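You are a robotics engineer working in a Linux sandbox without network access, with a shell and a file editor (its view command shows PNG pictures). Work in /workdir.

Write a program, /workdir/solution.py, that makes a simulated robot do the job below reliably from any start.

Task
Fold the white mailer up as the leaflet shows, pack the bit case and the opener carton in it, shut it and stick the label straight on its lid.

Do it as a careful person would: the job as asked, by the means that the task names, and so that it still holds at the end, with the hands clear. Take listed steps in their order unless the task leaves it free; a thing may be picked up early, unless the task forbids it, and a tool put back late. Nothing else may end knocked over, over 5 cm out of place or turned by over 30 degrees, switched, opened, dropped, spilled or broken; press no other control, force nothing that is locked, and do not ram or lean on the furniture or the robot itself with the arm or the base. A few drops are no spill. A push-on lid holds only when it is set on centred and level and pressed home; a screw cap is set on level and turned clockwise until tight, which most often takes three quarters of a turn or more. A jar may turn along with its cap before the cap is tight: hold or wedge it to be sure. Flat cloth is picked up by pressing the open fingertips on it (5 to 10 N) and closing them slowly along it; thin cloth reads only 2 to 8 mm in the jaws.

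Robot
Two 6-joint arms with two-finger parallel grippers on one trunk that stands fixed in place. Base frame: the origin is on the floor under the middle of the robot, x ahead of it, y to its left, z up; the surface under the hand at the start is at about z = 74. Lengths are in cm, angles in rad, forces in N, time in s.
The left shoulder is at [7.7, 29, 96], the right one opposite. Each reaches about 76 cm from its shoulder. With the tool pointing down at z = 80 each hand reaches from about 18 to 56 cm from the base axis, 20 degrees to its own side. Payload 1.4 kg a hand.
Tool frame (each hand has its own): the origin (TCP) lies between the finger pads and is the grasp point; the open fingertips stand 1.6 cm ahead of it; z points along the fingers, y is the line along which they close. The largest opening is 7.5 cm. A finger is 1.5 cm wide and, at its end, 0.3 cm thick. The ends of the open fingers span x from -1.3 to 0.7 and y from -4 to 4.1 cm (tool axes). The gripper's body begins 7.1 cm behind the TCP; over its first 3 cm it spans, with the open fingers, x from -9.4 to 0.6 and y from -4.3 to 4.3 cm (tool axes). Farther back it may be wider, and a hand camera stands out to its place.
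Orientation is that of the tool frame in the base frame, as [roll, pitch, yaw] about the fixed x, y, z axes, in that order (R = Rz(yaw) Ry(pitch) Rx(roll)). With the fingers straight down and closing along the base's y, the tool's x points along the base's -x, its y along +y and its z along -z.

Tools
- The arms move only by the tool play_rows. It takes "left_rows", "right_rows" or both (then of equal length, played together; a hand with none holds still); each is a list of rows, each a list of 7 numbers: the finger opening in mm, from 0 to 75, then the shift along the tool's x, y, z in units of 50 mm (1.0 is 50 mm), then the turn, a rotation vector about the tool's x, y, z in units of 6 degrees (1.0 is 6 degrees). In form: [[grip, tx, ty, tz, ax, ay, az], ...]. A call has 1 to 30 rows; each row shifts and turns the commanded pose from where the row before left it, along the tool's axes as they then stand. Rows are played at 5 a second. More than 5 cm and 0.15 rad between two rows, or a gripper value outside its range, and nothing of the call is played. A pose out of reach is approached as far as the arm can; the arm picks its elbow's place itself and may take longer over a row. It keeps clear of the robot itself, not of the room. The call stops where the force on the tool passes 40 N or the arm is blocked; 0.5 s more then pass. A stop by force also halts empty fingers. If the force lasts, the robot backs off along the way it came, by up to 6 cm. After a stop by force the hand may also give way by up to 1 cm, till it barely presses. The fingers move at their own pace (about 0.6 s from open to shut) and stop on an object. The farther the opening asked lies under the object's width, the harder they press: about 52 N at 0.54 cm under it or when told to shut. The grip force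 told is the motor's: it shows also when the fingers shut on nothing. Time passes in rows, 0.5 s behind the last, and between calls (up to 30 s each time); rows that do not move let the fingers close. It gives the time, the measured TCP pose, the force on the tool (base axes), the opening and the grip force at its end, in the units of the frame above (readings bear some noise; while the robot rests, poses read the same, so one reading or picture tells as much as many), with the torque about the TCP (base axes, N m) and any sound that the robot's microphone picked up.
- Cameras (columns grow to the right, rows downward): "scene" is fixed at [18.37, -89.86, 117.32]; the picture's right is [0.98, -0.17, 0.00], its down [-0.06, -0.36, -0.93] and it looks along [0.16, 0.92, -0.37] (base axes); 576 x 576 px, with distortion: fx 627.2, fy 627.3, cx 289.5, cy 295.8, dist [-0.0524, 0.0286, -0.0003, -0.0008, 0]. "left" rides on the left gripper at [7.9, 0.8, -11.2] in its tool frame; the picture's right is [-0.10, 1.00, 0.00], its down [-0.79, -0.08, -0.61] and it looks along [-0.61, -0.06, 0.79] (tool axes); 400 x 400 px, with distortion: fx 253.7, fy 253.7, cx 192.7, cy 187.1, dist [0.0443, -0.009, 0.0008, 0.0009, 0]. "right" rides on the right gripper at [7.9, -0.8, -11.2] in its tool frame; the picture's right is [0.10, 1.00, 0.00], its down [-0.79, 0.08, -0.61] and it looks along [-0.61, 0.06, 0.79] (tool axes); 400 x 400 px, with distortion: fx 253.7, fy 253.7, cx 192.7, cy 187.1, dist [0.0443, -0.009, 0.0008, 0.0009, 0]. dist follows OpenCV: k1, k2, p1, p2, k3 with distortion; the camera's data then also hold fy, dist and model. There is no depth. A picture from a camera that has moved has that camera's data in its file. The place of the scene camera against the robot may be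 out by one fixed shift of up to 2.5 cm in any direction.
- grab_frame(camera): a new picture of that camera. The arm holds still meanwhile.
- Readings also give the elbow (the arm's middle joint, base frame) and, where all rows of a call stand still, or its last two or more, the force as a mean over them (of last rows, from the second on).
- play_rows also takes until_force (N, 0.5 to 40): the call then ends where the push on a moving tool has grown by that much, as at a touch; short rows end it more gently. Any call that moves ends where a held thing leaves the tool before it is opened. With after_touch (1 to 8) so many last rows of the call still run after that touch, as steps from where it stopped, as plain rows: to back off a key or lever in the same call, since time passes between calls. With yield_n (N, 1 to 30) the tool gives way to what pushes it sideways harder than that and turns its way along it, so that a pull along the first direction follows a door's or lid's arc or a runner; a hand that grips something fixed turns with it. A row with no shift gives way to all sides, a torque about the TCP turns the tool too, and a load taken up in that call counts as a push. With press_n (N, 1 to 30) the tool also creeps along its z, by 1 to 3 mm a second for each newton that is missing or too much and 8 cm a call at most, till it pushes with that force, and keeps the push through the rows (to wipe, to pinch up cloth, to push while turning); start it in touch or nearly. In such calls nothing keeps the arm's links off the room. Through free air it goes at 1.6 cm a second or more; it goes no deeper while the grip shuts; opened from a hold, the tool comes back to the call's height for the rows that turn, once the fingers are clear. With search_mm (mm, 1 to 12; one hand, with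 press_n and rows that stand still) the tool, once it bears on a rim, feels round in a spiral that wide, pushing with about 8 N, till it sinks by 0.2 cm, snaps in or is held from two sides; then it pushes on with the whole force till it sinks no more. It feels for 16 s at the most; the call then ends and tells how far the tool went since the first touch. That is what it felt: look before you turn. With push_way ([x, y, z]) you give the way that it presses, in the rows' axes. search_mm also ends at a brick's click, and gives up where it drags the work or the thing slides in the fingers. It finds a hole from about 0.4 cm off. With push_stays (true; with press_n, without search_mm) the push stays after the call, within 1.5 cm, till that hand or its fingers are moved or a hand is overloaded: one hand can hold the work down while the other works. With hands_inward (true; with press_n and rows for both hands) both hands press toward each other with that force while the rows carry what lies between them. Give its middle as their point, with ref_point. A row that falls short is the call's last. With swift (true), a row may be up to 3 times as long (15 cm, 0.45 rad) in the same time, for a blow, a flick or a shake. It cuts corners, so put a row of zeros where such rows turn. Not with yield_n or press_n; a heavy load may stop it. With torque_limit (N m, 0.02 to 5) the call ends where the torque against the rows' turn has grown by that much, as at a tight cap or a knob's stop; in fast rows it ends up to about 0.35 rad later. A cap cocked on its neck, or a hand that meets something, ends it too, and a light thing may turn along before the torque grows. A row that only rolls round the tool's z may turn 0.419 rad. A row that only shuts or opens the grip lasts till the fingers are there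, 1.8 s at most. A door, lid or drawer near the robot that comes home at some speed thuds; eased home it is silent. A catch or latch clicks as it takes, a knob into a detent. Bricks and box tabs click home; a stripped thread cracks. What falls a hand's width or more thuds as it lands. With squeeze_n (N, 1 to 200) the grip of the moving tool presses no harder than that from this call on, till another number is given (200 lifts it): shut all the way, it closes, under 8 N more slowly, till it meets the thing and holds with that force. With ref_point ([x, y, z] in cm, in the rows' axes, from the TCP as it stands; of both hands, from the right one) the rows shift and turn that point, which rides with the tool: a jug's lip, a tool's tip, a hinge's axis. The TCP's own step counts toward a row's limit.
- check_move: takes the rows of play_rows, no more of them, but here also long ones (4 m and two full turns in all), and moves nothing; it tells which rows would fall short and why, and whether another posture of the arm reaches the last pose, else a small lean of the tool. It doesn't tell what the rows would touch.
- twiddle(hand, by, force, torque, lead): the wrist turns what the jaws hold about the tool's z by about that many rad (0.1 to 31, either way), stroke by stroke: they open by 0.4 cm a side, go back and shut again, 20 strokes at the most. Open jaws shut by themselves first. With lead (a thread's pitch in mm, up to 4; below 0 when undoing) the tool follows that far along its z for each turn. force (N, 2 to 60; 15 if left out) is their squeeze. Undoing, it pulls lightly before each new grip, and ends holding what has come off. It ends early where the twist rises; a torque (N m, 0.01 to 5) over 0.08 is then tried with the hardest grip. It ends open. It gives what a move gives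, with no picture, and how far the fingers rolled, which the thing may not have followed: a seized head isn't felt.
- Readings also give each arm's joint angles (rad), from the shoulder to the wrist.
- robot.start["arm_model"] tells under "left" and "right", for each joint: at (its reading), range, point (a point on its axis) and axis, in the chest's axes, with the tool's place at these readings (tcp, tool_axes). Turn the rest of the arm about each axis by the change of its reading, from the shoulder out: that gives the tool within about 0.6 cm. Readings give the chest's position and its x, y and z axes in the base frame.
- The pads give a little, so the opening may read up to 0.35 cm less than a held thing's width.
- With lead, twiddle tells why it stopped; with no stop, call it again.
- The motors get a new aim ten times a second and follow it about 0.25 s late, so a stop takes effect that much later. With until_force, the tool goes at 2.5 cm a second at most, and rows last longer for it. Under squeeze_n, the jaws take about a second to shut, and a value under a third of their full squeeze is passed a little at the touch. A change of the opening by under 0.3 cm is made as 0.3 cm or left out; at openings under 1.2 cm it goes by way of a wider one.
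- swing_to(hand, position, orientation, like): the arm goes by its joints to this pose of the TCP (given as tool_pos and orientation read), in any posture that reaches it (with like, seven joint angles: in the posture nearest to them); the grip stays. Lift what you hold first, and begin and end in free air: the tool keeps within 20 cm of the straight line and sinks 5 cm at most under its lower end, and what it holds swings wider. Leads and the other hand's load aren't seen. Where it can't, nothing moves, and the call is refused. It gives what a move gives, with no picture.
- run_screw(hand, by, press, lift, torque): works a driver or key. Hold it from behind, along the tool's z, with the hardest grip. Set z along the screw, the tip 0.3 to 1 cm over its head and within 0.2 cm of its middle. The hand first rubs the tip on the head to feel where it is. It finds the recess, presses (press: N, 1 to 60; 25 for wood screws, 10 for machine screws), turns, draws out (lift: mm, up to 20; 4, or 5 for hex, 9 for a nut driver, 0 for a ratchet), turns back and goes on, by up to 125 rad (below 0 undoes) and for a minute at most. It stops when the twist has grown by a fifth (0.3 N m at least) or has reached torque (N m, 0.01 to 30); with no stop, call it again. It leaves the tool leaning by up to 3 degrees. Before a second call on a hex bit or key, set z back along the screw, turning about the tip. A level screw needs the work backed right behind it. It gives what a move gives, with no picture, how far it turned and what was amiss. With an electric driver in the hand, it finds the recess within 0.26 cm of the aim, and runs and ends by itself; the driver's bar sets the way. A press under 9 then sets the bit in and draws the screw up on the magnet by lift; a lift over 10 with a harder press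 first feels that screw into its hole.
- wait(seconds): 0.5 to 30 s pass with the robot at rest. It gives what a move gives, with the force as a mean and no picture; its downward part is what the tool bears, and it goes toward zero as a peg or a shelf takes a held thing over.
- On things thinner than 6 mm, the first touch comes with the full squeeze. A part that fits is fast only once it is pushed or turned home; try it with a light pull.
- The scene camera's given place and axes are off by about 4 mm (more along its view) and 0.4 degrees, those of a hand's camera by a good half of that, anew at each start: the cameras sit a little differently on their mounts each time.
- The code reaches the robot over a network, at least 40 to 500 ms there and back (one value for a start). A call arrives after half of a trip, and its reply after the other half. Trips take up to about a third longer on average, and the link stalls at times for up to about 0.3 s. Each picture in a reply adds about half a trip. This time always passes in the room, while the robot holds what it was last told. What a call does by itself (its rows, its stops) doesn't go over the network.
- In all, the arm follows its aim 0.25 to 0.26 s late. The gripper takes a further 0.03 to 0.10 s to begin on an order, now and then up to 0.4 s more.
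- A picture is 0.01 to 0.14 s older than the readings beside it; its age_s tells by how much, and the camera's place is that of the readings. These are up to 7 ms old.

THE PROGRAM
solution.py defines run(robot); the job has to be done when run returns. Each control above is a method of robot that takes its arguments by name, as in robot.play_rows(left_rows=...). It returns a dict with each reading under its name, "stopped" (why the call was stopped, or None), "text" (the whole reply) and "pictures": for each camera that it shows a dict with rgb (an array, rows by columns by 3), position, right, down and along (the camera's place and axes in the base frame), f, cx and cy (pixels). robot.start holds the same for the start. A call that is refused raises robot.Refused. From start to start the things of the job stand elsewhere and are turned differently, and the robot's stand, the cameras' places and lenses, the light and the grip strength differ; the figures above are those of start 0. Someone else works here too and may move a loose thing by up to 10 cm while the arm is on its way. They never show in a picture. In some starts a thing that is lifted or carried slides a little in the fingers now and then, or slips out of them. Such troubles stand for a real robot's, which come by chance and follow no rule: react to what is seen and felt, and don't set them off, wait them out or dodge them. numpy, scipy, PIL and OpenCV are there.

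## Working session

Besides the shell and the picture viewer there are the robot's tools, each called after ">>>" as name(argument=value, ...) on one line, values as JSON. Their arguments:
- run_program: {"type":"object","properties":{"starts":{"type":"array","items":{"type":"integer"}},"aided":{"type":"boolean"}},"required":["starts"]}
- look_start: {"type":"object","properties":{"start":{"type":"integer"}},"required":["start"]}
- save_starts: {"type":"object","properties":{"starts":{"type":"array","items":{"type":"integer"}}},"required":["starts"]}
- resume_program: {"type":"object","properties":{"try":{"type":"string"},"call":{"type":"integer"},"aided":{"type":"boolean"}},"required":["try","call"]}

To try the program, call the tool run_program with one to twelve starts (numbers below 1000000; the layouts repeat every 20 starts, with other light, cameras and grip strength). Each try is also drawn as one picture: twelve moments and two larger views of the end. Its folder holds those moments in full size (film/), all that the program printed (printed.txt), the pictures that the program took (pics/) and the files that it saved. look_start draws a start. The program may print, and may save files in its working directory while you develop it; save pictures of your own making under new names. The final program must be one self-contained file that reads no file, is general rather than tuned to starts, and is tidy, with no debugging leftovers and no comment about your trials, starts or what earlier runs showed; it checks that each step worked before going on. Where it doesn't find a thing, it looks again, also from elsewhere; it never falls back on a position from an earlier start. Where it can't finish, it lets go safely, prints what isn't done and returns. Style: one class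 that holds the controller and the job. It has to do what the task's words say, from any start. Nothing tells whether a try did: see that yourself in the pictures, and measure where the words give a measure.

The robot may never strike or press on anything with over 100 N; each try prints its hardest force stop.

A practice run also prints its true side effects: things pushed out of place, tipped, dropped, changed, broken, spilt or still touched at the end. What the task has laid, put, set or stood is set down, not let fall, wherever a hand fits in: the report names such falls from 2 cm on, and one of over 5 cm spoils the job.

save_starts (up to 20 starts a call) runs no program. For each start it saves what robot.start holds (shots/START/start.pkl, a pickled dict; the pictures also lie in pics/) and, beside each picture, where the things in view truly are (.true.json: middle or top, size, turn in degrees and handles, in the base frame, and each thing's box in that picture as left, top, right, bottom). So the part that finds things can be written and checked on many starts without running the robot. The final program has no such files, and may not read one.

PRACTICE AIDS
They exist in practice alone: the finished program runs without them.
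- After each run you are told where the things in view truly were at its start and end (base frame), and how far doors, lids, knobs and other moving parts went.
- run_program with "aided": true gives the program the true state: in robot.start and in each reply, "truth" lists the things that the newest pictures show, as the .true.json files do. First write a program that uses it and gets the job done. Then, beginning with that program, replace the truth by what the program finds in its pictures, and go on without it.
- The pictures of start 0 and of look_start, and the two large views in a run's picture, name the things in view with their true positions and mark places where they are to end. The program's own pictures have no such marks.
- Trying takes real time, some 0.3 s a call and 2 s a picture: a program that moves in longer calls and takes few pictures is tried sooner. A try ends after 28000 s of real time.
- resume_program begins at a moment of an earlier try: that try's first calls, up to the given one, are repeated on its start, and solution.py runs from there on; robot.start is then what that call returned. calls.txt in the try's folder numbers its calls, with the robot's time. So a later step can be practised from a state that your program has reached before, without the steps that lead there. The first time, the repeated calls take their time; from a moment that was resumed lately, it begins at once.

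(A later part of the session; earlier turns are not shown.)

```bash
cd /workdir && wc -l src/*.py && cat src/3_control.py
```

```text
  380 src/1_geometry.py
  447 src/2_vision.py
  369 src/3_control.py
  762 src/4_steps.py
 1958 total
# ---------------------------------------------------------------- the job

# Left-hand poses (point, yaw, pitch, roll) from which the flat blank is seen; the right hand mirrors them.
WIDE_STATIONS = [((11, 12, 13), 10, 10, 0), ((-4, 20, 16), 5, 0, -55), ((-4, 15, 17), -40, 40, 5),
                 ((4, 24, 15), -50, 55, 0), ((12, 16, 13), -105, 0, 10)]
CLOSE_STATIONS = [((0, 12, 7), -100, 25, -20), ((14, 17, 10), -105, -10, 0), ((12, 9, 10), -110, 40, 5),
                  ((-8, 21, 20), -60, 40, 20), ((7, 10, 6), -30, 50, 15), ((6, 15, 9), 20, 65, -5),
                  ((7, 7, 10), 25, 45, -60), ((-10, 7, 11), 5, -10, -45)]
LOOKOUT = ((-1, 21, 15), -70, 25, 0)
OTHER_LOOKOUTS = ((-3, 20, 21), -55, 5, 0), ((2, 27, 19), -70, 20, 0)
PARKED = ((-3, 36, 18), -60, 30, 0)

# Where the mailer is put for the walls and the left side, for the right side, for the tuck flap and for the rest.
FIRST_PLACE, SECOND_PLACE, TUCK_PLACE, LAST_PLACE = vec(39, 3, 8), vec(38, 16.5, 0), vec(37, 3, 0), vec(39, 9, 7)

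# Grip force for what is packed, in the order of packing, and where along the label the fingertips take it.
ITEMS = {'bit case': 20, 'opener carton': 10}
LABEL_GRIP = -2.5

# Outer wall, wall top, inner wall, front ear and back ear of a side whose tabs are in their slots.
LOCKED_SIDE = (90, 79, 100, 89, 89)

WING_DOUBTS = {'left wing': (2, 15, 30)}
WINGS_DOUBTS = {'lid': range(-30, 46, 15), 'left wing': (10, 40, 65, 95), 'right wing': (10, 40, 65, 95)}
LID_DOUBTS = {'lid': range(10, 95, 12), 'tuck': (45, 60, 88)}


def side_doubts(hand):
    return {f'{hand} outer': (0, 16, 33, 50, 90), f'{hand} top': (0, 15, 38, 81), f'{hand} inner': (0, 30, 70, 98)}


class MailerJob:
    def __init__(self, robot):
        self.robot = robot
        self.reading = robot.start
        self.errors = {LEFT: np.zeros(24), RIGHT: np.zeros(24), 'scene': np.zeros(6)}
        self.sightings, self.blank_frames = [], []
        self.wood_hues = {camera: [] for camera in self.errors}
        self.box, self.flat_place, self.table_front = ORIGIN.copy(), None, 21
        self.folds = dict.fromkeys(PANELS, 0.0)
        self.items = {}
        self.carried = self.label_hold = None
        self.clicks = self.carton_offset = 0
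        self.grips = {hand: 10 * self.opening(hand) for hand in HANDS}
        self.commanded, self.aims = {}, {}
        for hand in HANDS:
            self.rest(hand)

    # ------------------------------------------------------------ controller

    @staticmethod
    def expect(condition, complaint):
        if not condition:
            raise RuntimeError(complaint)

    def opening(self, hand):
        return self.reading[f'{hand}_opening']

    def read_pose(self, hand):
        return (vec(*self.reading[f'{hand}_tool_pos']),
                Rotation.from_euler('xyz', self.reading[f'{hand}_orientation']).as_matrix())

    def corrected(self, hand, tcp, axes):
        q = inverse(hand, tcp, axes)[0]
        return true_pose(hand, q, gravity_torques(hand, q), self.errors[hand])

    def tip(self, hand, frame=None):
        """The way at which the hand is, in the given frame or the box frame."""
        frame = self.box if frame is None else frame
        tcp, axes = self.corrected(hand, *self.read_pose(hand))
        return to_frame(frame, tcp + axes @ TIP), rot_z(-frame[2]) @ axes

    def aim(self, hand, frame=None):
        """The way to which the hand was last sent, without its force."""
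        frame = self.box if frame is None else frame
        return to_frame(frame, self.aims[hand][0]), rot_z(-frame[2]) @ self.aims[hand][1]

    def rest(self, hand):
        """Take the place where the hand is as the start of its next move."""
        self.commanded[hand] = self.read_pose(hand)
        self.aims[hand] = way_to_base(ORIGIN, self.tip(hand, ORIGIN))

    def command_for(self, hand, tip, axes, force):
        """The pose to ask for so that the soft, misreading arm stands at the tip pose and exerts the force."""
        goal = tip - axes @ TIP
        tcp, turn = goal, axes
        for _ in range(3):
            got = self.corrected(hand, tcp, turn)
            tcp, turn = tcp + goal - got[0], axes @ got[1].T @ turn
        if not force.any():
            return tcp, turn
        q = inverse(hand, tcp, turn)[0]
        _, _, points, directions = forward(hand, q)
        torques = np.cross(directions, tcp + turn @ TIP - points) @ force / 100
        return forward(hand, q + torques / JOINT_STIFFNESS)[:2]

    def slack(self, hand, ways, frame):
        """How much room (rad) the joints have at these ways; less near the trunk or far aside, where a wall may be."""
        poses = [self.command_for(hand, *way_to_base(frame, way)) for way in ways]
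        aside = max(abs(tcp - axes @ WRIST_TO_TCP)[1] for tcp, axes in poses)
        room = min(min(inverse(hand, *pose)[1], trunk_gap(*pose) / 12) for pose in poses)
        return min(room, 0.25) - max(aside - 41, 0) / 100

    def rows_to(self, poses):
        """Rows for each hand that lead from its commanded pose to the given one."""
        gaps = np.array([gap(self.commanded[hand], pose) for hand, pose in poses.items()])
        count = int((gaps / (4.9, 0.147)).max()) + 1
        rows = {hand: [] for hand in poses}
        for hand, pose in poses.items():
            first = last = self.commanded[hand]
            for i in range(count):
                now = blend(first, pose, (i + 1) / count)
                shift, turn = (now[0] - last[0]) @ last[1], rotation_vector(last[1].T @ now[1])
                rows[hand].append(np.r_[self.grips[hand], shift / 5, np.degrees(turn) / 6].tolist())
                last = now
            self.commanded[hand] = pose
        return rows

    def play(self, path, **options):
        """Play a list of {hand: pose}. Returns why it stopped early, or None; a stop relaxes both arms."""
        parts = [self.rows_to(poses) for poses in path]
        rows = {hand: [row for part in parts for row in part[hand]] for hand in path[0]}
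        for first in range(0, max(map(len, rows.values())), 30):
            self.reading = self.robot.play_rows(
                **{f'{hand}_rows': rows[hand][first:first + 30] for hand in rows}, **options)
            self.clicks += str(self.reading.get('heard')).count('click')
            stop = self.reading['stopped'] or ('out of reach' if 'out of reach' in self.reading['text'] else None)
            if self.reading['stopped']:
                self.commanded = {hand: self.read_pose(hand) for hand in HANDS}
            if stop:
                for hand in rows:
                    self.rest(hand)
                return str(stop)
        return None

    def move(self, routes, grip=None, step=2.5, free=False, frame=None, loaded=False, **options):
        """Take the hands through their ways together; a shorter route waits at its end.

        After a move through free air, part of the lag that is left is made up in the next move.
        A loaded move ends where the held thing leaves the hand.
        """
        frame = self.box if frame is None else frame
        path = []
        for leg in range(max(map(len, routes.values()))):
            goals = {hand: way_to_base(frame, ways[min(leg, len(ways) - 1)]) for hand, ways in routes.items()}
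            count = 1
            for hand, goal in goals.items():
                distance, turn = gap(self.aims[hand], goal)
                load = np.linalg.norm(goal[2] - self.aims[hand][2])
                count = max(count, *np.ceil([distance / step, (turn + 0.012 * load) / 0.12, load / 5]).astype(int))
            path += [{hand: self.command_for(hand, *blend(self.aims[hand], goal, (i + 1) / count))
                      for hand, goal in goals.items()} for i in range(count)]
            self.aims.update(goals)
        if grip is not None:
            self.grips.update(dict.fromkeys(routes, float(np.clip(grip, 0, 75))))
        stop = self.play(path, **options)
        while stop and ('held thing' in stop or (free and stop == 'out of reach')):
            if loaded:
                return self.wait(0.5)
            behind = [sum(gap(self.commanded[hand], poses[hand])[0] for hand in routes) for poses in path]
            path = path[np.argmin(behind) + 1:]
            stop = path and self.play(path, **options)
        self.expect(not stop, f'a move was stopped ({stop})')
        self.aims.update(goals)
        if free:
            for hand in routes:
                poses = self.commanded[hand], self.read_pose(hand)
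                self.commanded[hand] = blend(*poses, 0.6 / max(gap(*poses)[0], 1))

    def go(self, hand, *ways, **options):
        self.move({hand: ways}, **options)

    def both(self, route, **options):
        self.move({hand: route(hand) for hand in HANDS}, **options)

    def swing(self, hand, way, frame=None):
        """Ways from the hand's aim to the given way that are straight in joint space and do not dip."""
        frame = self.box if frame is None else frame
        ends = self.aims[hand], way_to_base(frame, way)
        q = [inverse(hand, end[0] - end[1] @ TIP, end[1])[0] for end in ends]
        ways = []
        for part in (0.25, 0.5, 0.75):
            tcp, axes = forward(hand, q[0] + part * (q[1] - q[0]))[:2]
            tip = tcp + axes @ TIP
            tip[2] = max(tip[2], min(ends[0][0][2], ends[1][0][2]))
            ways.append((to_frame(frame, tip), rot_z(-frame[2]) @ axes))
        return ways + [way]

    def fly(self, hand, *ways, frame=None, **options):
        """A free move to the first way by the joints, and on through the others."""
        self.go(hand, *self.swing(hand, ways[0], frame), *ways[1:], frame=frame, **{'step': 4, 'free': True, **options})

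    def set_grip(self, grip, *hands, **options):
        self.grips.update(dict.fromkeys(hands, float(np.clip(grip, 0, 75))))
        self.play([{hand: self.commanded[hand] for hand in hands}], **options)

    def holds(self, hand, least=0.12, most=0.45):
        return self.grips[hand] == 0 and least <= self.opening(hand) <= most

    def pinch(self, hand, what, least=0.12, most=0.45, **options):
        self.set_grip(0, hand, **options)
        self.expect(self.holds(hand, least, most), f'the {hand} hand missed {what}')

    def press(self, hand, ways, force, **options):
        """Come down on the last of the ways, feel the height there and bear on it."""
        *approach, way = ways
        self.go(hand, *approach, shifted(way, z=1.5), free=True, **options)
        self.go(hand, shifted(way, z=-0.4), step=0.7)
        felt = shifted(way, z=self.tip(hand)[0][2] - way[0][2])
        self.go(hand, pushing(felt, force))
        missing = force - self.reading[f'{hand}_contact_force'][2]
        if missing > 6:
            self.go(hand, pushing(felt, force + min(missing, 12) - 3))

    def back_out(self, hand):
        """Open a pinch, draw the fingers back in their own plane and raise them over the walls."""
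        point, axes = self.tip(hand)

        def way_out(turn):
            back = point - 7 * axes @ rot_y(turn)[:, 2]
            return [(np.maximum(back, (-np.inf, -np.inf, z)), axes) for z in (point[2], 15)]

        self.go(hand, (point, axes))
        if 0.1 < self.opening(hand) < 5:
            self.set_grip(10 * self.opening(hand) + 25, hand, squeeze_n=200)
        if point[2] < 15 or abs(point[1]) < 15:
            routes = map(way_out, (0, 25, -25, 50, -50))
            self.go(hand, *max(routes, key=lambda ways: min(self.slack(hand, ways, self.box), 0.02)), free=True)

    def wait(self, seconds):
        self.reading = self.robot.wait(seconds=seconds)

    # ------------------------------------------------------------ seeing

    def develop(self, camera, picture):
        """The shot for a picture taken at the present readings."""
        left, _, right = np.linalg.svd(np.c_[picture['right'], picture['down'], picture['along']])
        mount = {'camera': camera, 'eye': vec(*picture['position']), 'axes': left @ right}
        if camera in HANDS:
            tcp, axes = self.read_pose(camera)
            q = inverse(camera, tcp, axes)[0]
            mount.update(eye=(mount['eye'] - tcp) @ axes, axes=axes.T @ mount['axes'],
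                         joints=q, torques=gravity_torques(camera, q))
        shot = {'fy': picture['f'], 'dist': np.zeros(5), **picture, 'mount': mount, 'table front': self.table_front}
        shot['eye'], shot['axes'] = camera_pose(mount, self.errors[camera])
        hue, shot['green'], shot['light'] = shades(picture['rgb'])
        hues, wood = self.wood_hues[camera], wood_hue(shot, hue)
        if wood is not None and len(hues) < 9:
            hues.append(wood)
        shot['hue'] = hue - (np.median(hues) if hues else -0.4)
        table = (np.abs(shot['hue']) < 0.12) & (shot['light'] > np.log(35))
        for shade, usual in (('green', -0.2), ('light', np.log(110))):
            shot[shade] -= np.median(shot[shade][table]) if table.sum() > 500 else usual
        return shot

    def shoot(self, camera):
        return self.develop(camera, self.robot.grab_frame(camera=camera)['pictures'][camera])

    def withdraw(self, *hands, to=LOOKOUT):
        """Open the hands and take them to where their cameras overlook the mailer, short of a wall on the left."""
        def route(hand):
            way = sided(hand, *to)
            return self.swing(hand, shifted(way, y=min(0, 31 - to_base(self.box, way[0])[1])))

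        self.move({hand: route(hand) for hand in hands}, grip=75, step=4, free=True)

    def shoot_past_fingers(self, camera):
        """A shot in which the camera's own fingers are blacked out."""
        shot = self.shoot(camera)
        if camera in HANDS:
            tips = TIP + np.outer((-0.5, 0.5), self.opening(camera) * EY)
            first, last = np.sort(project({**shot, **shot['mount']}, tips)[:, 0]).astype(int)
            shot['light'][262:] = shot['light'][140:, :first + 8] = shot['light'][140:, last - 8:] = -5
        return shot

    def look(self, doubts=None, steady=False):
        """Bring the box frame and the folds up to date; if the view is poor, the idle hands look from elsewhere."""
        idle = [hand for hand in HANDS if self.grips[hand] == 75]
        for station in (None, *OTHER_LOOKOUTS):
            if station and idle:
                self.withdraw(*idle, to=station)
            prior = dict(self.folds, x=self.box[0], y=self.box[1], yaw=self.box[2])
            shots = [self.shoot_past_fingers(camera) for camera in self.errors]
            state = fit_mailer(shots, prior, doubts or {}, steady)
            if state:
                self.box, self.folds = frame_of(state), {name: state[name] for name in PANELS}
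                self.carton_offset = carton_offset(shots, self.box)
                return
        self.expect(False, 'the mailer is not seen clearly')

    def look_flat(self):
        """Find the flat blank again near where it was."""
        self.withdraw(*HANDS)
        shots = [self.shoot(camera) for camera in self.errors]
        frame, area = match_blank(shots, self.box, 16, 24)
        if area > 800:
            self.box = frame
        else:
            self.find_blank()
            shots = [self.shoot(camera) for camera in self.errors]
        state = flat_state(self.box)
        self.box = frame_of(fit_edges(shots, state, state, {'x': 2, 'y': 2, 'yaw': 4}, (0.15, 0.005), (8, 5, 3, 2))[0])

    def find_blank(self):
        """Search the whole table for the flat blank, if need be from several places."""
        for stand in (None, ((26, 22, 22), -25, 5, 0), ((30, 34, 18), -60, 20, 0), ((34, 12, 24), 0, -5, 0)):
            if stand:
                self.both(lambda hand: self.swing(hand, sided(hand, *stand), ORIGIN),
                          grip=75, step=4, free=True, frame=ORIGIN)
            shots = [self.shoot(camera) for camera in self.errors]
            frame, area = match_blank(shots, vec(35, -5, 0), 28, 60)
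            if area > 800:
                self.box = frame
                return
        self.expect(False, 'the flat mailer was not found')

    def survey(self, stations):
        """Look at the flat blank from the stations and calibrate arms and cameras on it."""
        index = len(self.blank_frames)
        frame = vec(np.clip(self.box[0], 32, 36), np.clip(self.box[1], -8, 8), 0)
        shots = []
        for number, station in enumerate(stations):
            self.both(lambda hand: self.swing(hand, sided(hand, *station), frame),
                      grip=75, step=4, free=True, frame=frame)
            shots += [self.shoot(camera) for camera in (self.errors if number == 1 else HANDS)]
        errors, frames = self.errors, self.blank_frames + [self.box]
        for _ in range(2):
            sightings = []
            for shot in shots:
                shot['eye'], shot['axes'] = camera_pose(shot['mount'], errors[shot['mount']['camera']])
                seen = locate_camera(shot, frames[-1])
                if seen:
                    sightings.append((shot['mount'], index, seen))
            errors, frames, misfits = calibrate(self.sightings + sightings, errors, frames)
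        for hand in HANDS:
            good = sum(mount['camera'] == hand and misfit < 7
                       for (mount, *_), misfit in zip(sightings, misfits[len(self.sightings):]))
            self.expect(good >= 0.7 * len(stations), 'the pictures of the flat mailer do not agree')
        self.sightings += sightings
        self.errors, self.blank_frames, self.box = errors, list(frames), frames[-1].copy()
        for hand in HANDS:
            self.aims[hand] = way_to_base(ORIGIN, self.tip(hand, ORIGIN))

    def overlook(self, hand, point, distance):
        """The way, in the base frame, from which the hand's camera best looks down on the point."""
        def way(yaw, pitch):
            axes = tool(yaw, pitch)
            return point - axes @ (3.5 - 0.3 * distance, 0, distance), axes

        def merit(choice):
            return self.slack(hand, [way(*choice)], ORIGIN) - abs(choice[1] + 15) / 400 - abs(choice[0]) / 3000

        return way(*max(itertools.product(range(-60, 61, 20), range(-15, 46, 10)), key=merit))

    def find(self, hand, name, near=None):
        """Look for a thing on the hand's side of the table, and again from close above till it is seen whole."""
        height = LABEL_HEIGHT if name == 'label' else 0
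        places = [vec(x, SIDE[hand] * y, height) for x, y in ((42, 34), (34, 24), (52, 26), (48, 44), (32, 42))]
        for place in ([] if near is None else [vec(*near[:2], height)]) + places:
            distance = 12 if near is not None and (place[:2] == near[:2]).all() else 22 - height
            for aside in (0, 0, 0, -4, 4):
                self.fly(hand, self.overlook(hand, place + (0, aside, 0), distance), grip=75, frame=ORIGIN)
                seen = spot(self.shoot_past_fingers(hand) if height else self.shoot(hand), name, height)
                if not seen or seen[1] > 9 or SIDE[hand] * seen[0][1] < 0:
                    break
                if seen[1] < 1 and np.linalg.norm(seen[0][:2] - place[:2]) < 4 and distance == 12:
                    return seen[0]
                place, distance = vec(*seen[0][:2], height), 12
        self.expect(False, f'the {name} was not found')
```

```bash
cd /workdir && sed -n 1,330p src/4_steps.py
```

```text
    # ------------------------------------------------------------ making room

    def item_grasp(self, item, target):
        """Tool axes, in the item's frame, and the target frame that leave the left arm most room to move."""
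        choices = []
        for end, target_end, pitch in itertools.product((0, 180), (0, 180), (15, 30, 0, -12, 42)):
            axes, there = tool(end, pitch), target + vec(0, 0, target_end)
            room = min(self.slack(LEFT, [(z * EZ, axes) for z in (0.6, 9)], frame) for frame in (item, there))
            choices.append((room - abs(pitch - 15) / 500, axes, there))
        return max(choices, key=lambda choice: choice[0])[1:]

    def pick(self, name, target):
        """Grip the item and lift it a little. Returns the tool axes, and the target frame for that grip."""
        def check():
            seen = spot(self.shoot(LEFT), name)
            self.expect(seen and seen[1] < 2.4 and (np.abs(wrap(seen[0] - item, 180)) < (1.2, 1.2, 10)).all(),
                        f'the {name} has moved')

        item = self.items[name] = self.find(LEFT, name, self.items.get(name))
        axes, there = self.item_grasp(item, target)
        self.fly(LEFT, (7 * EZ, axes), (3.2 * EZ, axes), grip=75, frame=item)
        check()
        self.go(LEFT, (0.7 * EZ, axes), step=0.3, frame=item, until_force=15)
        check()
        self.grip_item(name)
        self.carried = name, axes, self.tip(LEFT)[0][2]
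        self.carry([(3.7 * EZ, axes)], item)
        return axes, there

    def grip_item(self, name):
        self.pinch(LEFT, f'the {name}', *SIZES[name][1] + vec(-0.5, 0.3), squeeze_n=ITEMS[name])

    def carry(self, ways, frame, step=2.5):
        """Move the held item; if it slips out, note where that was."""
        name = self.carried[0]
        self.go(LEFT, *ways, step=step, frame=frame, loaded=True)
        if not self.holds(LEFT, *SIZES[name][1] + vec(-0.5, 0.3)):
            self.items[name], self.carried = self.tip(LEFT, ORIGIN)[0] * (1, 1, 0), None
            self.expect(False, f'the {name} slipped from the fingers')

    def set_down(self, frame, level):
        """See where the item that hangs over the frame sits in the fingers, and lower it into its place."""
        name, axes, overhang = self.carried
        point, shot = self.tip(LEFT, frame)[0], self.shoot(LEFT)
        seen, aim = spot(shot, name, point[2] - overhang), frame
        if seen and seen[1] < 1.4:
            middle = shot['eye'][:2] + (seen[0][:2] - shot['eye'][:2]) * SIZES[name][0] / seen[2]
            aim = frame + vec(*to_base(frame, point)[:2] - middle, wrap(frame[2] - seen[0][2], 180))
        self.carry([(z * EZ, axes) for z in (point[2], level + min(overhang, 0.6) - 0.1)], aim, step=1)
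        self.set_grip(10 * self.opening(LEFT) + 10, LEFT, squeeze_n=200)
        self.items[name], self.carried = frame, None
        self.go(LEFT, (10 * EZ, axes), free=True, frame=aim)

    def clear_table(self):
        """Set the things to be packed aside if they lie where the mailer will be folded."""
        def corners(name, frame):
            return to_base(frame, SIZES[name] * list(itertools.product((-.5, 0, .5), (-.5, .5), (0,))))[:, :2]

        places = self.items
        places.update({name: self.find(LEFT, name, places.get(name)) for name in ITEMS})
        for (name, other), wish in zip(itertools.permutations(ITEMS), ((36, 34, 0), (49, 34, 0))):
            if corners(name, places[name])[:, 1].min() > 30:
                continue
            taken = np.vstack([corners(other, places[other]), to_base(self.box, RIM_POINTS)[:, :2]])
            sites = [vec(x, *site) for x in range(35, 56, 2) for site in ((35, 0), (39, 0), (37.5, 90))]
            site = max(sites, key=lambda site: min(np.linalg.norm(
                corners(name, site)[:, None] - taken, axis=2).min(), 3.3) - 0.03 * np.abs(site - wish).sum())
            axes, site = self.pick(name, site)
            self.carry(self.swing(LEFT, (3.7 * EZ, axes), site), site)
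            self.set_down(site, 0)

    def slide(self, target):
        """Slide the flat blank towards the target frame, with the fingertips of both hands on its side flaps."""
        def touch(hand, part=0, z=0):
            point, axes = sided(hand, (3.5, 12, CARD + 0.3 + z), -60, 8, 0)
            return to_base(self.box + (target - self.box) * part, point) - TABLE * EZ, axes

        def dragged(hand):
            ways = [touch(hand, part) for part in np.linspace(0, 1.15, 6)]
            lead = (ways[-1][0] - ways[0][0]) / max(gap(ways[0], ways[-1])[0], 1)
            return [shifted(way, *1.5 * lead) for way in ways]

        self.both(lambda hand: self.swing(hand, touch(hand, z=6), ORIGIN) + [touch(hand, z=1.2)],
                  grip=0, step=4, free=True, frame=ORIGIN)
        self.both(lambda hand: [touch(hand)] * 6, frame=ORIGIN, press_n=3)
        self.both(dragged, step=1.2, frame=ORIGIN, press_n=3)
        self.box = target.copy()
        for hand in HANDS:
            self.rest(hand)
        self.both(lambda hand: [shifted(self.aim(hand), z=z) for z in (2, 7)], free=True)

    def centre(self):
        """Bring the flat blank square in front of the robot."""
        for _ in range(10):
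            self.look_flat()
            if (np.abs(self.box - self.flat_place) < (0.9, 2, 4)).all():
                return
            self.slide(self.flat_place)
        self.expect(False, 'the flat mailer does not slide')

    # ------------------------------------------------------------ front and back walls

    def lift_wing(self, radius):
        """Crease the left wing so that it stands clear of the table and a finger fits under it."""
        axes = tool(14, 25, -8)

        def finger(y, z):
            way = by_finger((vec(17.5, y, z), axes), np.sign(axes[1, 1]), 45)
            return way[0] + 0.6 * axes[:, 0] * np.sign(axes[2, 0]), axes

        self.fly(LEFT, finger(14.1, 8), finger(14.1, 1.2), grip=45)
        hold = vec(15.5, 2, 0.6), tool(20, 26, 34)
        self.press(RIGHT, self.swing(RIGHT, shifted(hold, -1.5, -2, 7)) + [hold], 18, grip=0, step=4)
        self.go(LEFT, finger(14.1, -0.7), step=0.5)
        level = self.tip(LEFT)[0][2] - finger(14.1, 0)[0][2] + 0.12
        self.go(LEFT, finger(14.1, level), finger(8.15 + radius, level), step=0.5)
        self.go(LEFT, *[finger(4.4 + radius + 3.75 * cos(angle), level + 5.03 * sin(angle))
                        for angle in (1.5, 3, 4.5, 6, *np.linspace(8, 50, 7))], finger(14.8, 5), step=1.2)
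        self.go(RIGHT, hold, shifted(hold, x=-2, z=5), free=True)
        self.folds['left wing'] = 14
        self.withdraw(*HANDS)
        self.look(WING_DOUBTS)

    def raise_lid(self):
        """Lift the lid by its wing till it stays off the table, then swing it upright on a finger and pinch it."""
        def under(x, y, z):
            return by_finger((vec(x, y, z), tool(22, 0, -68)), 1, 75)

        self.fly(LEFT, under(15.5, 17, 7), under(15.5, 16, 1.5), grip=75)
        hold = vec(-3.5, -7, 0.65), tool(90, 44)
        self.press(RIGHT, self.swing(RIGHT, shifted(hold, z=5.5)) + [hold], 22, grip=50)
        wing = self.folds['left wing']
        self.go(LEFT, under(15.5, 15, 0.3), under(17, wing_reach(wing), 0.3), step=0.7)
        self.go(LEFT, *[lid_lift(angle, wing=wing) for angle in range(6, 49, 6)], step=2)
        self.wait(2)
        self.go(LEFT, *[lid_lift(angle, wing=wing) for angle in (40, 30, 20, 10, 4)], lid_lift(4), step=2)
        self.go(LEFT, *[lid_lift(angle) for angle in (*range(12, 67, 9), 75, 85, 96)], step=2)
        for grip in (50, 25, 0):
            self.go(LEFT, lid_lift(96, grip), grip=grip)
        self.expect(self.holds(LEFT), 'the left hand missed the lid')
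        self.go(LEFT, lid_pinch(98, 98, 7))
        self.go(RIGHT, shifted(hold, z=1), shifted(hold, -2, -6, 7.5), free=True)
        self.folds.update({'back': 85, 'lid': 12, 'left wing': 6})

    def lid_angles(self):
        """The angles of the back wall and the lid from the table."""
        return self.folds['back'], self.folds['back'] + self.folds['lid']

    def take_lid(self, way):
        if gap(self.tip(LEFT), way)[0] > 3:
            self.fly(LEFT, shifted(way, y=11, z=2), grip=75)
        self.go(LEFT, way, step=1.5)
        self.pinch(LEFT, 'the lid')

    def drag_blank(self, pinch, trail):
        """Take the blank, by this pinch on its lid, to where it is folded; the floor trails behind the lid."""
        self.withdraw(RIGHT)
        target = FIRST_PLACE + (-0.3, -0.3, 1)
        for _ in range(3):
            self.box = target + trail
            self.go(LEFT, pushing(pinch, 2), step=1.5)
            self.expect(self.holds(LEFT), 'the lid slipped from the fingers')
            self.box = target.copy()
            self.withdraw(RIGHT)
            self.look({'back': (75, 85, 95), 'lid': (-10, 5, 20)})
            if (np.abs(self.box - target) < (0.8, 1.5, 4)).all():
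                break
            trail = trail + target - self.box

    def fold_back_wall(self):
        """Overbend the back wall so that it stays upright, and bend the lid back out of the way."""
        if self.folds['back'] < 35:
            if self.folds['back'] < 6:
                self.centre()
                for radius in (2.6, 2.1, 1.7):
                    if self.folds['left wing'] < 10:
                        self.lift_wing(radius)
                self.expect(self.folds['left wing'] >= 10, 'the wing slips off the finger')
            self.raise_lid()
        else:
            back, lid = self.lid_angles()
            self.take_lid(lid_pinch(back, lid))
            self.go(LEFT, *[lid_pinch(*angles, 7) for angles in np.linspace((back, lid), (98, 98), 6)], step=1.5)
        self.drag_blank(lid_pinch(98, 98), vec(4, 2.5, 3))
        self.go(LEFT, *[lid_pinch(angle, angle, 7) for angle in np.linspace(100, 137, 9)], step=1.5)
        self.expect(self.holds(LEFT), 'the lid slipped from the fingers')
        clear = vec(2, -14, 14), tool(65, 30, 4)
        self.fly(RIGHT, clear, back_push(136, off=4), grip=0, step=2.5)
        self.go(RIGHT, back_push(136), back_push(141, 12), step=1)
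        self.move({LEFT: [lid_pinch(149, 137), lid_pinch(157, 135)], RIGHT: [back_push(149, 20), back_push(157, 28)]},
                  step=0.5)
        self.wait(2)
        self.go(LEFT, *[lid_pinch(154, lid) for lid in (127, 117, 107)], step=1)
        self.wait(4)
        self.go(LEFT, lid_pinch(154, 127))
        self.move({LEFT: [lid_pinch(147, 121, 3), lid_pinch(139, 115, 7)],
                   RIGHT: [back_push(149, 14), back_push(141, 8)]}, step=0.5)
        self.go(RIGHT, back_push(138, off=4), clear, free=True)
        self.go(LEFT, *[lid_pinch(angle, angle - 24, 4) for angle in np.linspace(134, 96, 8)], step=2)
        self.go(LEFT, lid_pinch(96, 72), grip=50)
        self.folds.update({'back': 95, 'lid': -30, 'left wing': 10, 'left back ear': -42, 'right back ear': -42})
        self.withdraw(RIGHT)
        self.look()
        self.expect(self.folds['back'] > 84 and self.folds['lid'] < -12, 'the back wall springs back')

    def raise_front_wall(self):
        """Lift the blank by its lid to get a finger under the front wall, and turn that wall upright."""
        back = self.folds['back']
        lid = back + self.folds['lid'] + 5

        def held(lift):
            return shifted(lid_pinch(back, lid), z=lift)

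        def wall(angle, force=0, radius=3.3):
            return front_pinch(angle, force, radius, pitch=26, y=-5)

        def scoop(x, z, angle=44):
            return vec(x, -5, z) + 3.75 * slope(90 - angle), wall(angle)[1]

        self.take_lid(held(0))
        if (np.abs(self.box - FIRST_PLACE) > (2.2, 4, 8)).any():
            self.drag_blank(held(0), ORIGIN)
            self.go(LEFT, held(0))
        self.fly(RIGHT, (vec(-9, -9, 12), wall(70)[1]), scoop(-12.4, 3, 52), grip=75, step=2.5)
        self.go(RIGHT, scoop(-12.4, 0.9, 52))
        self.go(LEFT, held(3), held(6.8), step=1.5)
        self.go(RIGHT, scoop(-9.3, 0.9), step=1)
        self.go(LEFT, held(0.8), step=1.2)
        for grip in (50, 25, 0):
            self.go(RIGHT, blend(wall(44)[:2], scoop(-9.3, 0.9), grip / 75), grip=grip)
        self.expect(self.holds(RIGHT), 'the right hand missed the front wall')
        self.go(LEFT, held(0.3), grip=45)
        self.go(RIGHT, wall(50, 6), *[wall(angle, 10) for angle in (60, 75, 90)], step=1.5)
        self.go(LEFT, shifted(held(0), y=9, z=3), free=True)
        self.folds['front'] = 87
        self.withdraw(LEFT)
        self.box[0] += 1.5
        self.look()

    def fold_front_wall(self):
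        """Overbend the front wall while the left hand holds the floor down, and keep hold of that wall."""
        if self.folds['front'] < 38:
            self.raise_front_wall()
        hold = vec(2.6, 5.5, 0.65), tool(-90, 32, 8)
        self.fly(LEFT, shifted(hold, -2.6, 9.5, 9.5), shifted(hold, z=2.5), grip=0, step=2.5)
        self.press(LEFT, [hold], 23)
        if self.holds(RIGHT):
            self.go(RIGHT, front_pinch(88, 0, 3.8, 26, -5))
            self.set_grip(20, RIGHT)
            self.go(RIGHT, front_pinch(72, 0, 4.5, 26, -5), free=True)
        self.go(RIGHT, front_pinch(60, 0, 8, 26, -5), free=True)
        self.go(RIGHT, front_push(30, radius=7.5), front_push(30), grip=0, free=True)
        self.go(RIGHT, *[front_push(angle) for angle in np.linspace(50, 138, 9)],
                front_push(146, 14), front_push(156, 27), step=1.5)
        self.wait(6)
        self.go(RIGHT, *[front_push(angle) for angle in np.linspace(142, 72, 8)])
        self.folds.update({'front': 92, 'left front ear': -38, 'right front ear': -38})
        self.go(RIGHT, front_pinch(75, radius=8.5), free=True)
        self.take_front_wall()
        self.go(LEFT, shifted(hold, z=1), shifted(hold, -1.6, 0.5, 8.5), shifted(hold, -2, 10, 12), free=True)

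    def take_front_wall(self):
        angle = self.folds['front']
        self.fly(RIGHT, front_pinch(angle, radius=8.5), step=2.5)
        self.set_grip(35, RIGHT)
        self.go(RIGHT, front_pinch(angle), step=1.5)
        self.pinch(RIGHT, 'the front wall')
        self.go(RIGHT, front_pinch(92, 10))

    # ------------------------------------------------------------ side walls

    def fold_ears(self, hand):
        """Overbend the two ears on this hand's side, so that they stay turned in."""
        def back(angle, turned=None):
            turned = angle if turned is None else turned
            axes = sided(hand, ORIGIN, np.interp(turned, [-50, 30, 100], [0, 12, 35]),
                         np.interp(turned, [-50, 100], [5, -8]), -58)[1]
            return ear_point(hand, 'back', angle, 83), axes

        def front(angle, turned=None):
            roll = np.interp(angle if turned is None else turned, [110, 150], [0, -15])
            return ear_point(hand, 'front', angle, 90), sided(hand, ORIGIN, -75, 50, roll)[1]

        side = SIDE[hand]
        self.fly(hand, *[sided(hand, point, 0, 5, -58) for point in ((9, 20, 9), (11, 15, 2.4), (10.8, 11.6, 2.2))],
                 grip=0, step=2.5)
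        self.go(hand, *[back(angle) for angle in np.linspace(-30, 158, 11)], step=1.2)
        self.wait(4)
        self.go(hand, *[back(angle, 100) for angle in (130, 105, 80, 60)], shifted(back(60, 100), y=4 * side, z=3),
                step=1.5, free=True)
        self.go(hand, sided(hand, (-3, 20, 11), -30, 30, -25), shifted(front(-58), -2, 4 * side, 3),
                shifted(front(-58), x=-1), free=True)
        self.go(hand, *[front(angle) for angle in np.linspace(-40, 158, 11)], step=1.2)
        self.wait(4)
        self.go(hand, *[front(angle, 0) for angle in (130, 105, 80, 60)], shifted(front(60), y=4 * side, z=4),
                step=1.5, free=True)
        self.folds.update({f'{hand} front ear': 85, f'{hand} back ear': 87})

    def raise_flap(self, hand):
        """The other hand lifts the box for a moment, so that a finger gets under the long side flap."""
        holder, flap = OTHER[hand], [f'{hand} {name}' for name in ('outer', 'top', 'inner')]
        if holder == RIGHT:
            up = front_pinch(80, 6), front_pinch(62), shifted(front_pinch(62), z=3.5)
            down = front_pinch(64), front_pinch(90, 15)
        else:
            up, down = (side_pinch(LEFT), side_pinch(LEFT, 6.5)), (side_pinch(LEFT), side_pinch(LEFT, force=15))
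        self.fly(hand, flap_push(hand, 24, 9, -30), flap_push(hand, 25, 3, -40), flap_push(hand, 24.8, 1, -42),
                 grip=0, step=2.5)
        creased = sum(self.folds[name] for name in flap) > 45
        self.go(holder, *up)
        self.go(hand, flap_push(hand, 15 if creased else 20.6, 0.9, -50), step=1)
        with contextlib.suppress(RuntimeError):
            self.go(holder, down[0], step=1, until_force=20)
        self.expect(self.tip(holder)[0][2] < down[0][0][2] + 1, 'the mailer does not come down on the table')
        self.go(holder, down[1], step=1)
        if not creased:
            self.go(hand, flap_push(hand, 20.2, 2, -50), step=1.2)
            self.folds.update(dict.fromkeys(flap, 6))
            self.look(steady=True)
            self.expect(sum(self.folds[name] for name in flap) > 7, 'the finger did not get under the side flap')
            self.go(hand, *[flap_push(hand, *place) for place in (
                (19.9, 3.6, -50), (18.2, 2.3, -52), (16.2, 1.1, -54), (15.7, 2.1, -54, 5))], step=0.8)
        self.expect(self.holds(holder, most=1.3), 'the mailer slipped from the fingers')

    def roll_flap(self, hand):
        """One finger stands the flap's outer wall up while the other rolls the rest over the ears and down inside."""
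        self.go(hand, flap_push(hand, 14.6, 2.9, -54, 12), flap_push(hand, 12.9, 4.2, -55, 20), step=0.8)
        for place in ((12.4, 4.6, -55, 24, 20), (11.9, 4.9, -55, 27, 38), (11.4, 5.1, -55, 30, 56)):
            self.go(hand, flap_push(hand, *place), grip=place[-1], step=0.7)
        self.go(hand, *[flap_push(hand, y, z, roll, 33, 60) for y, z, roll in (
```

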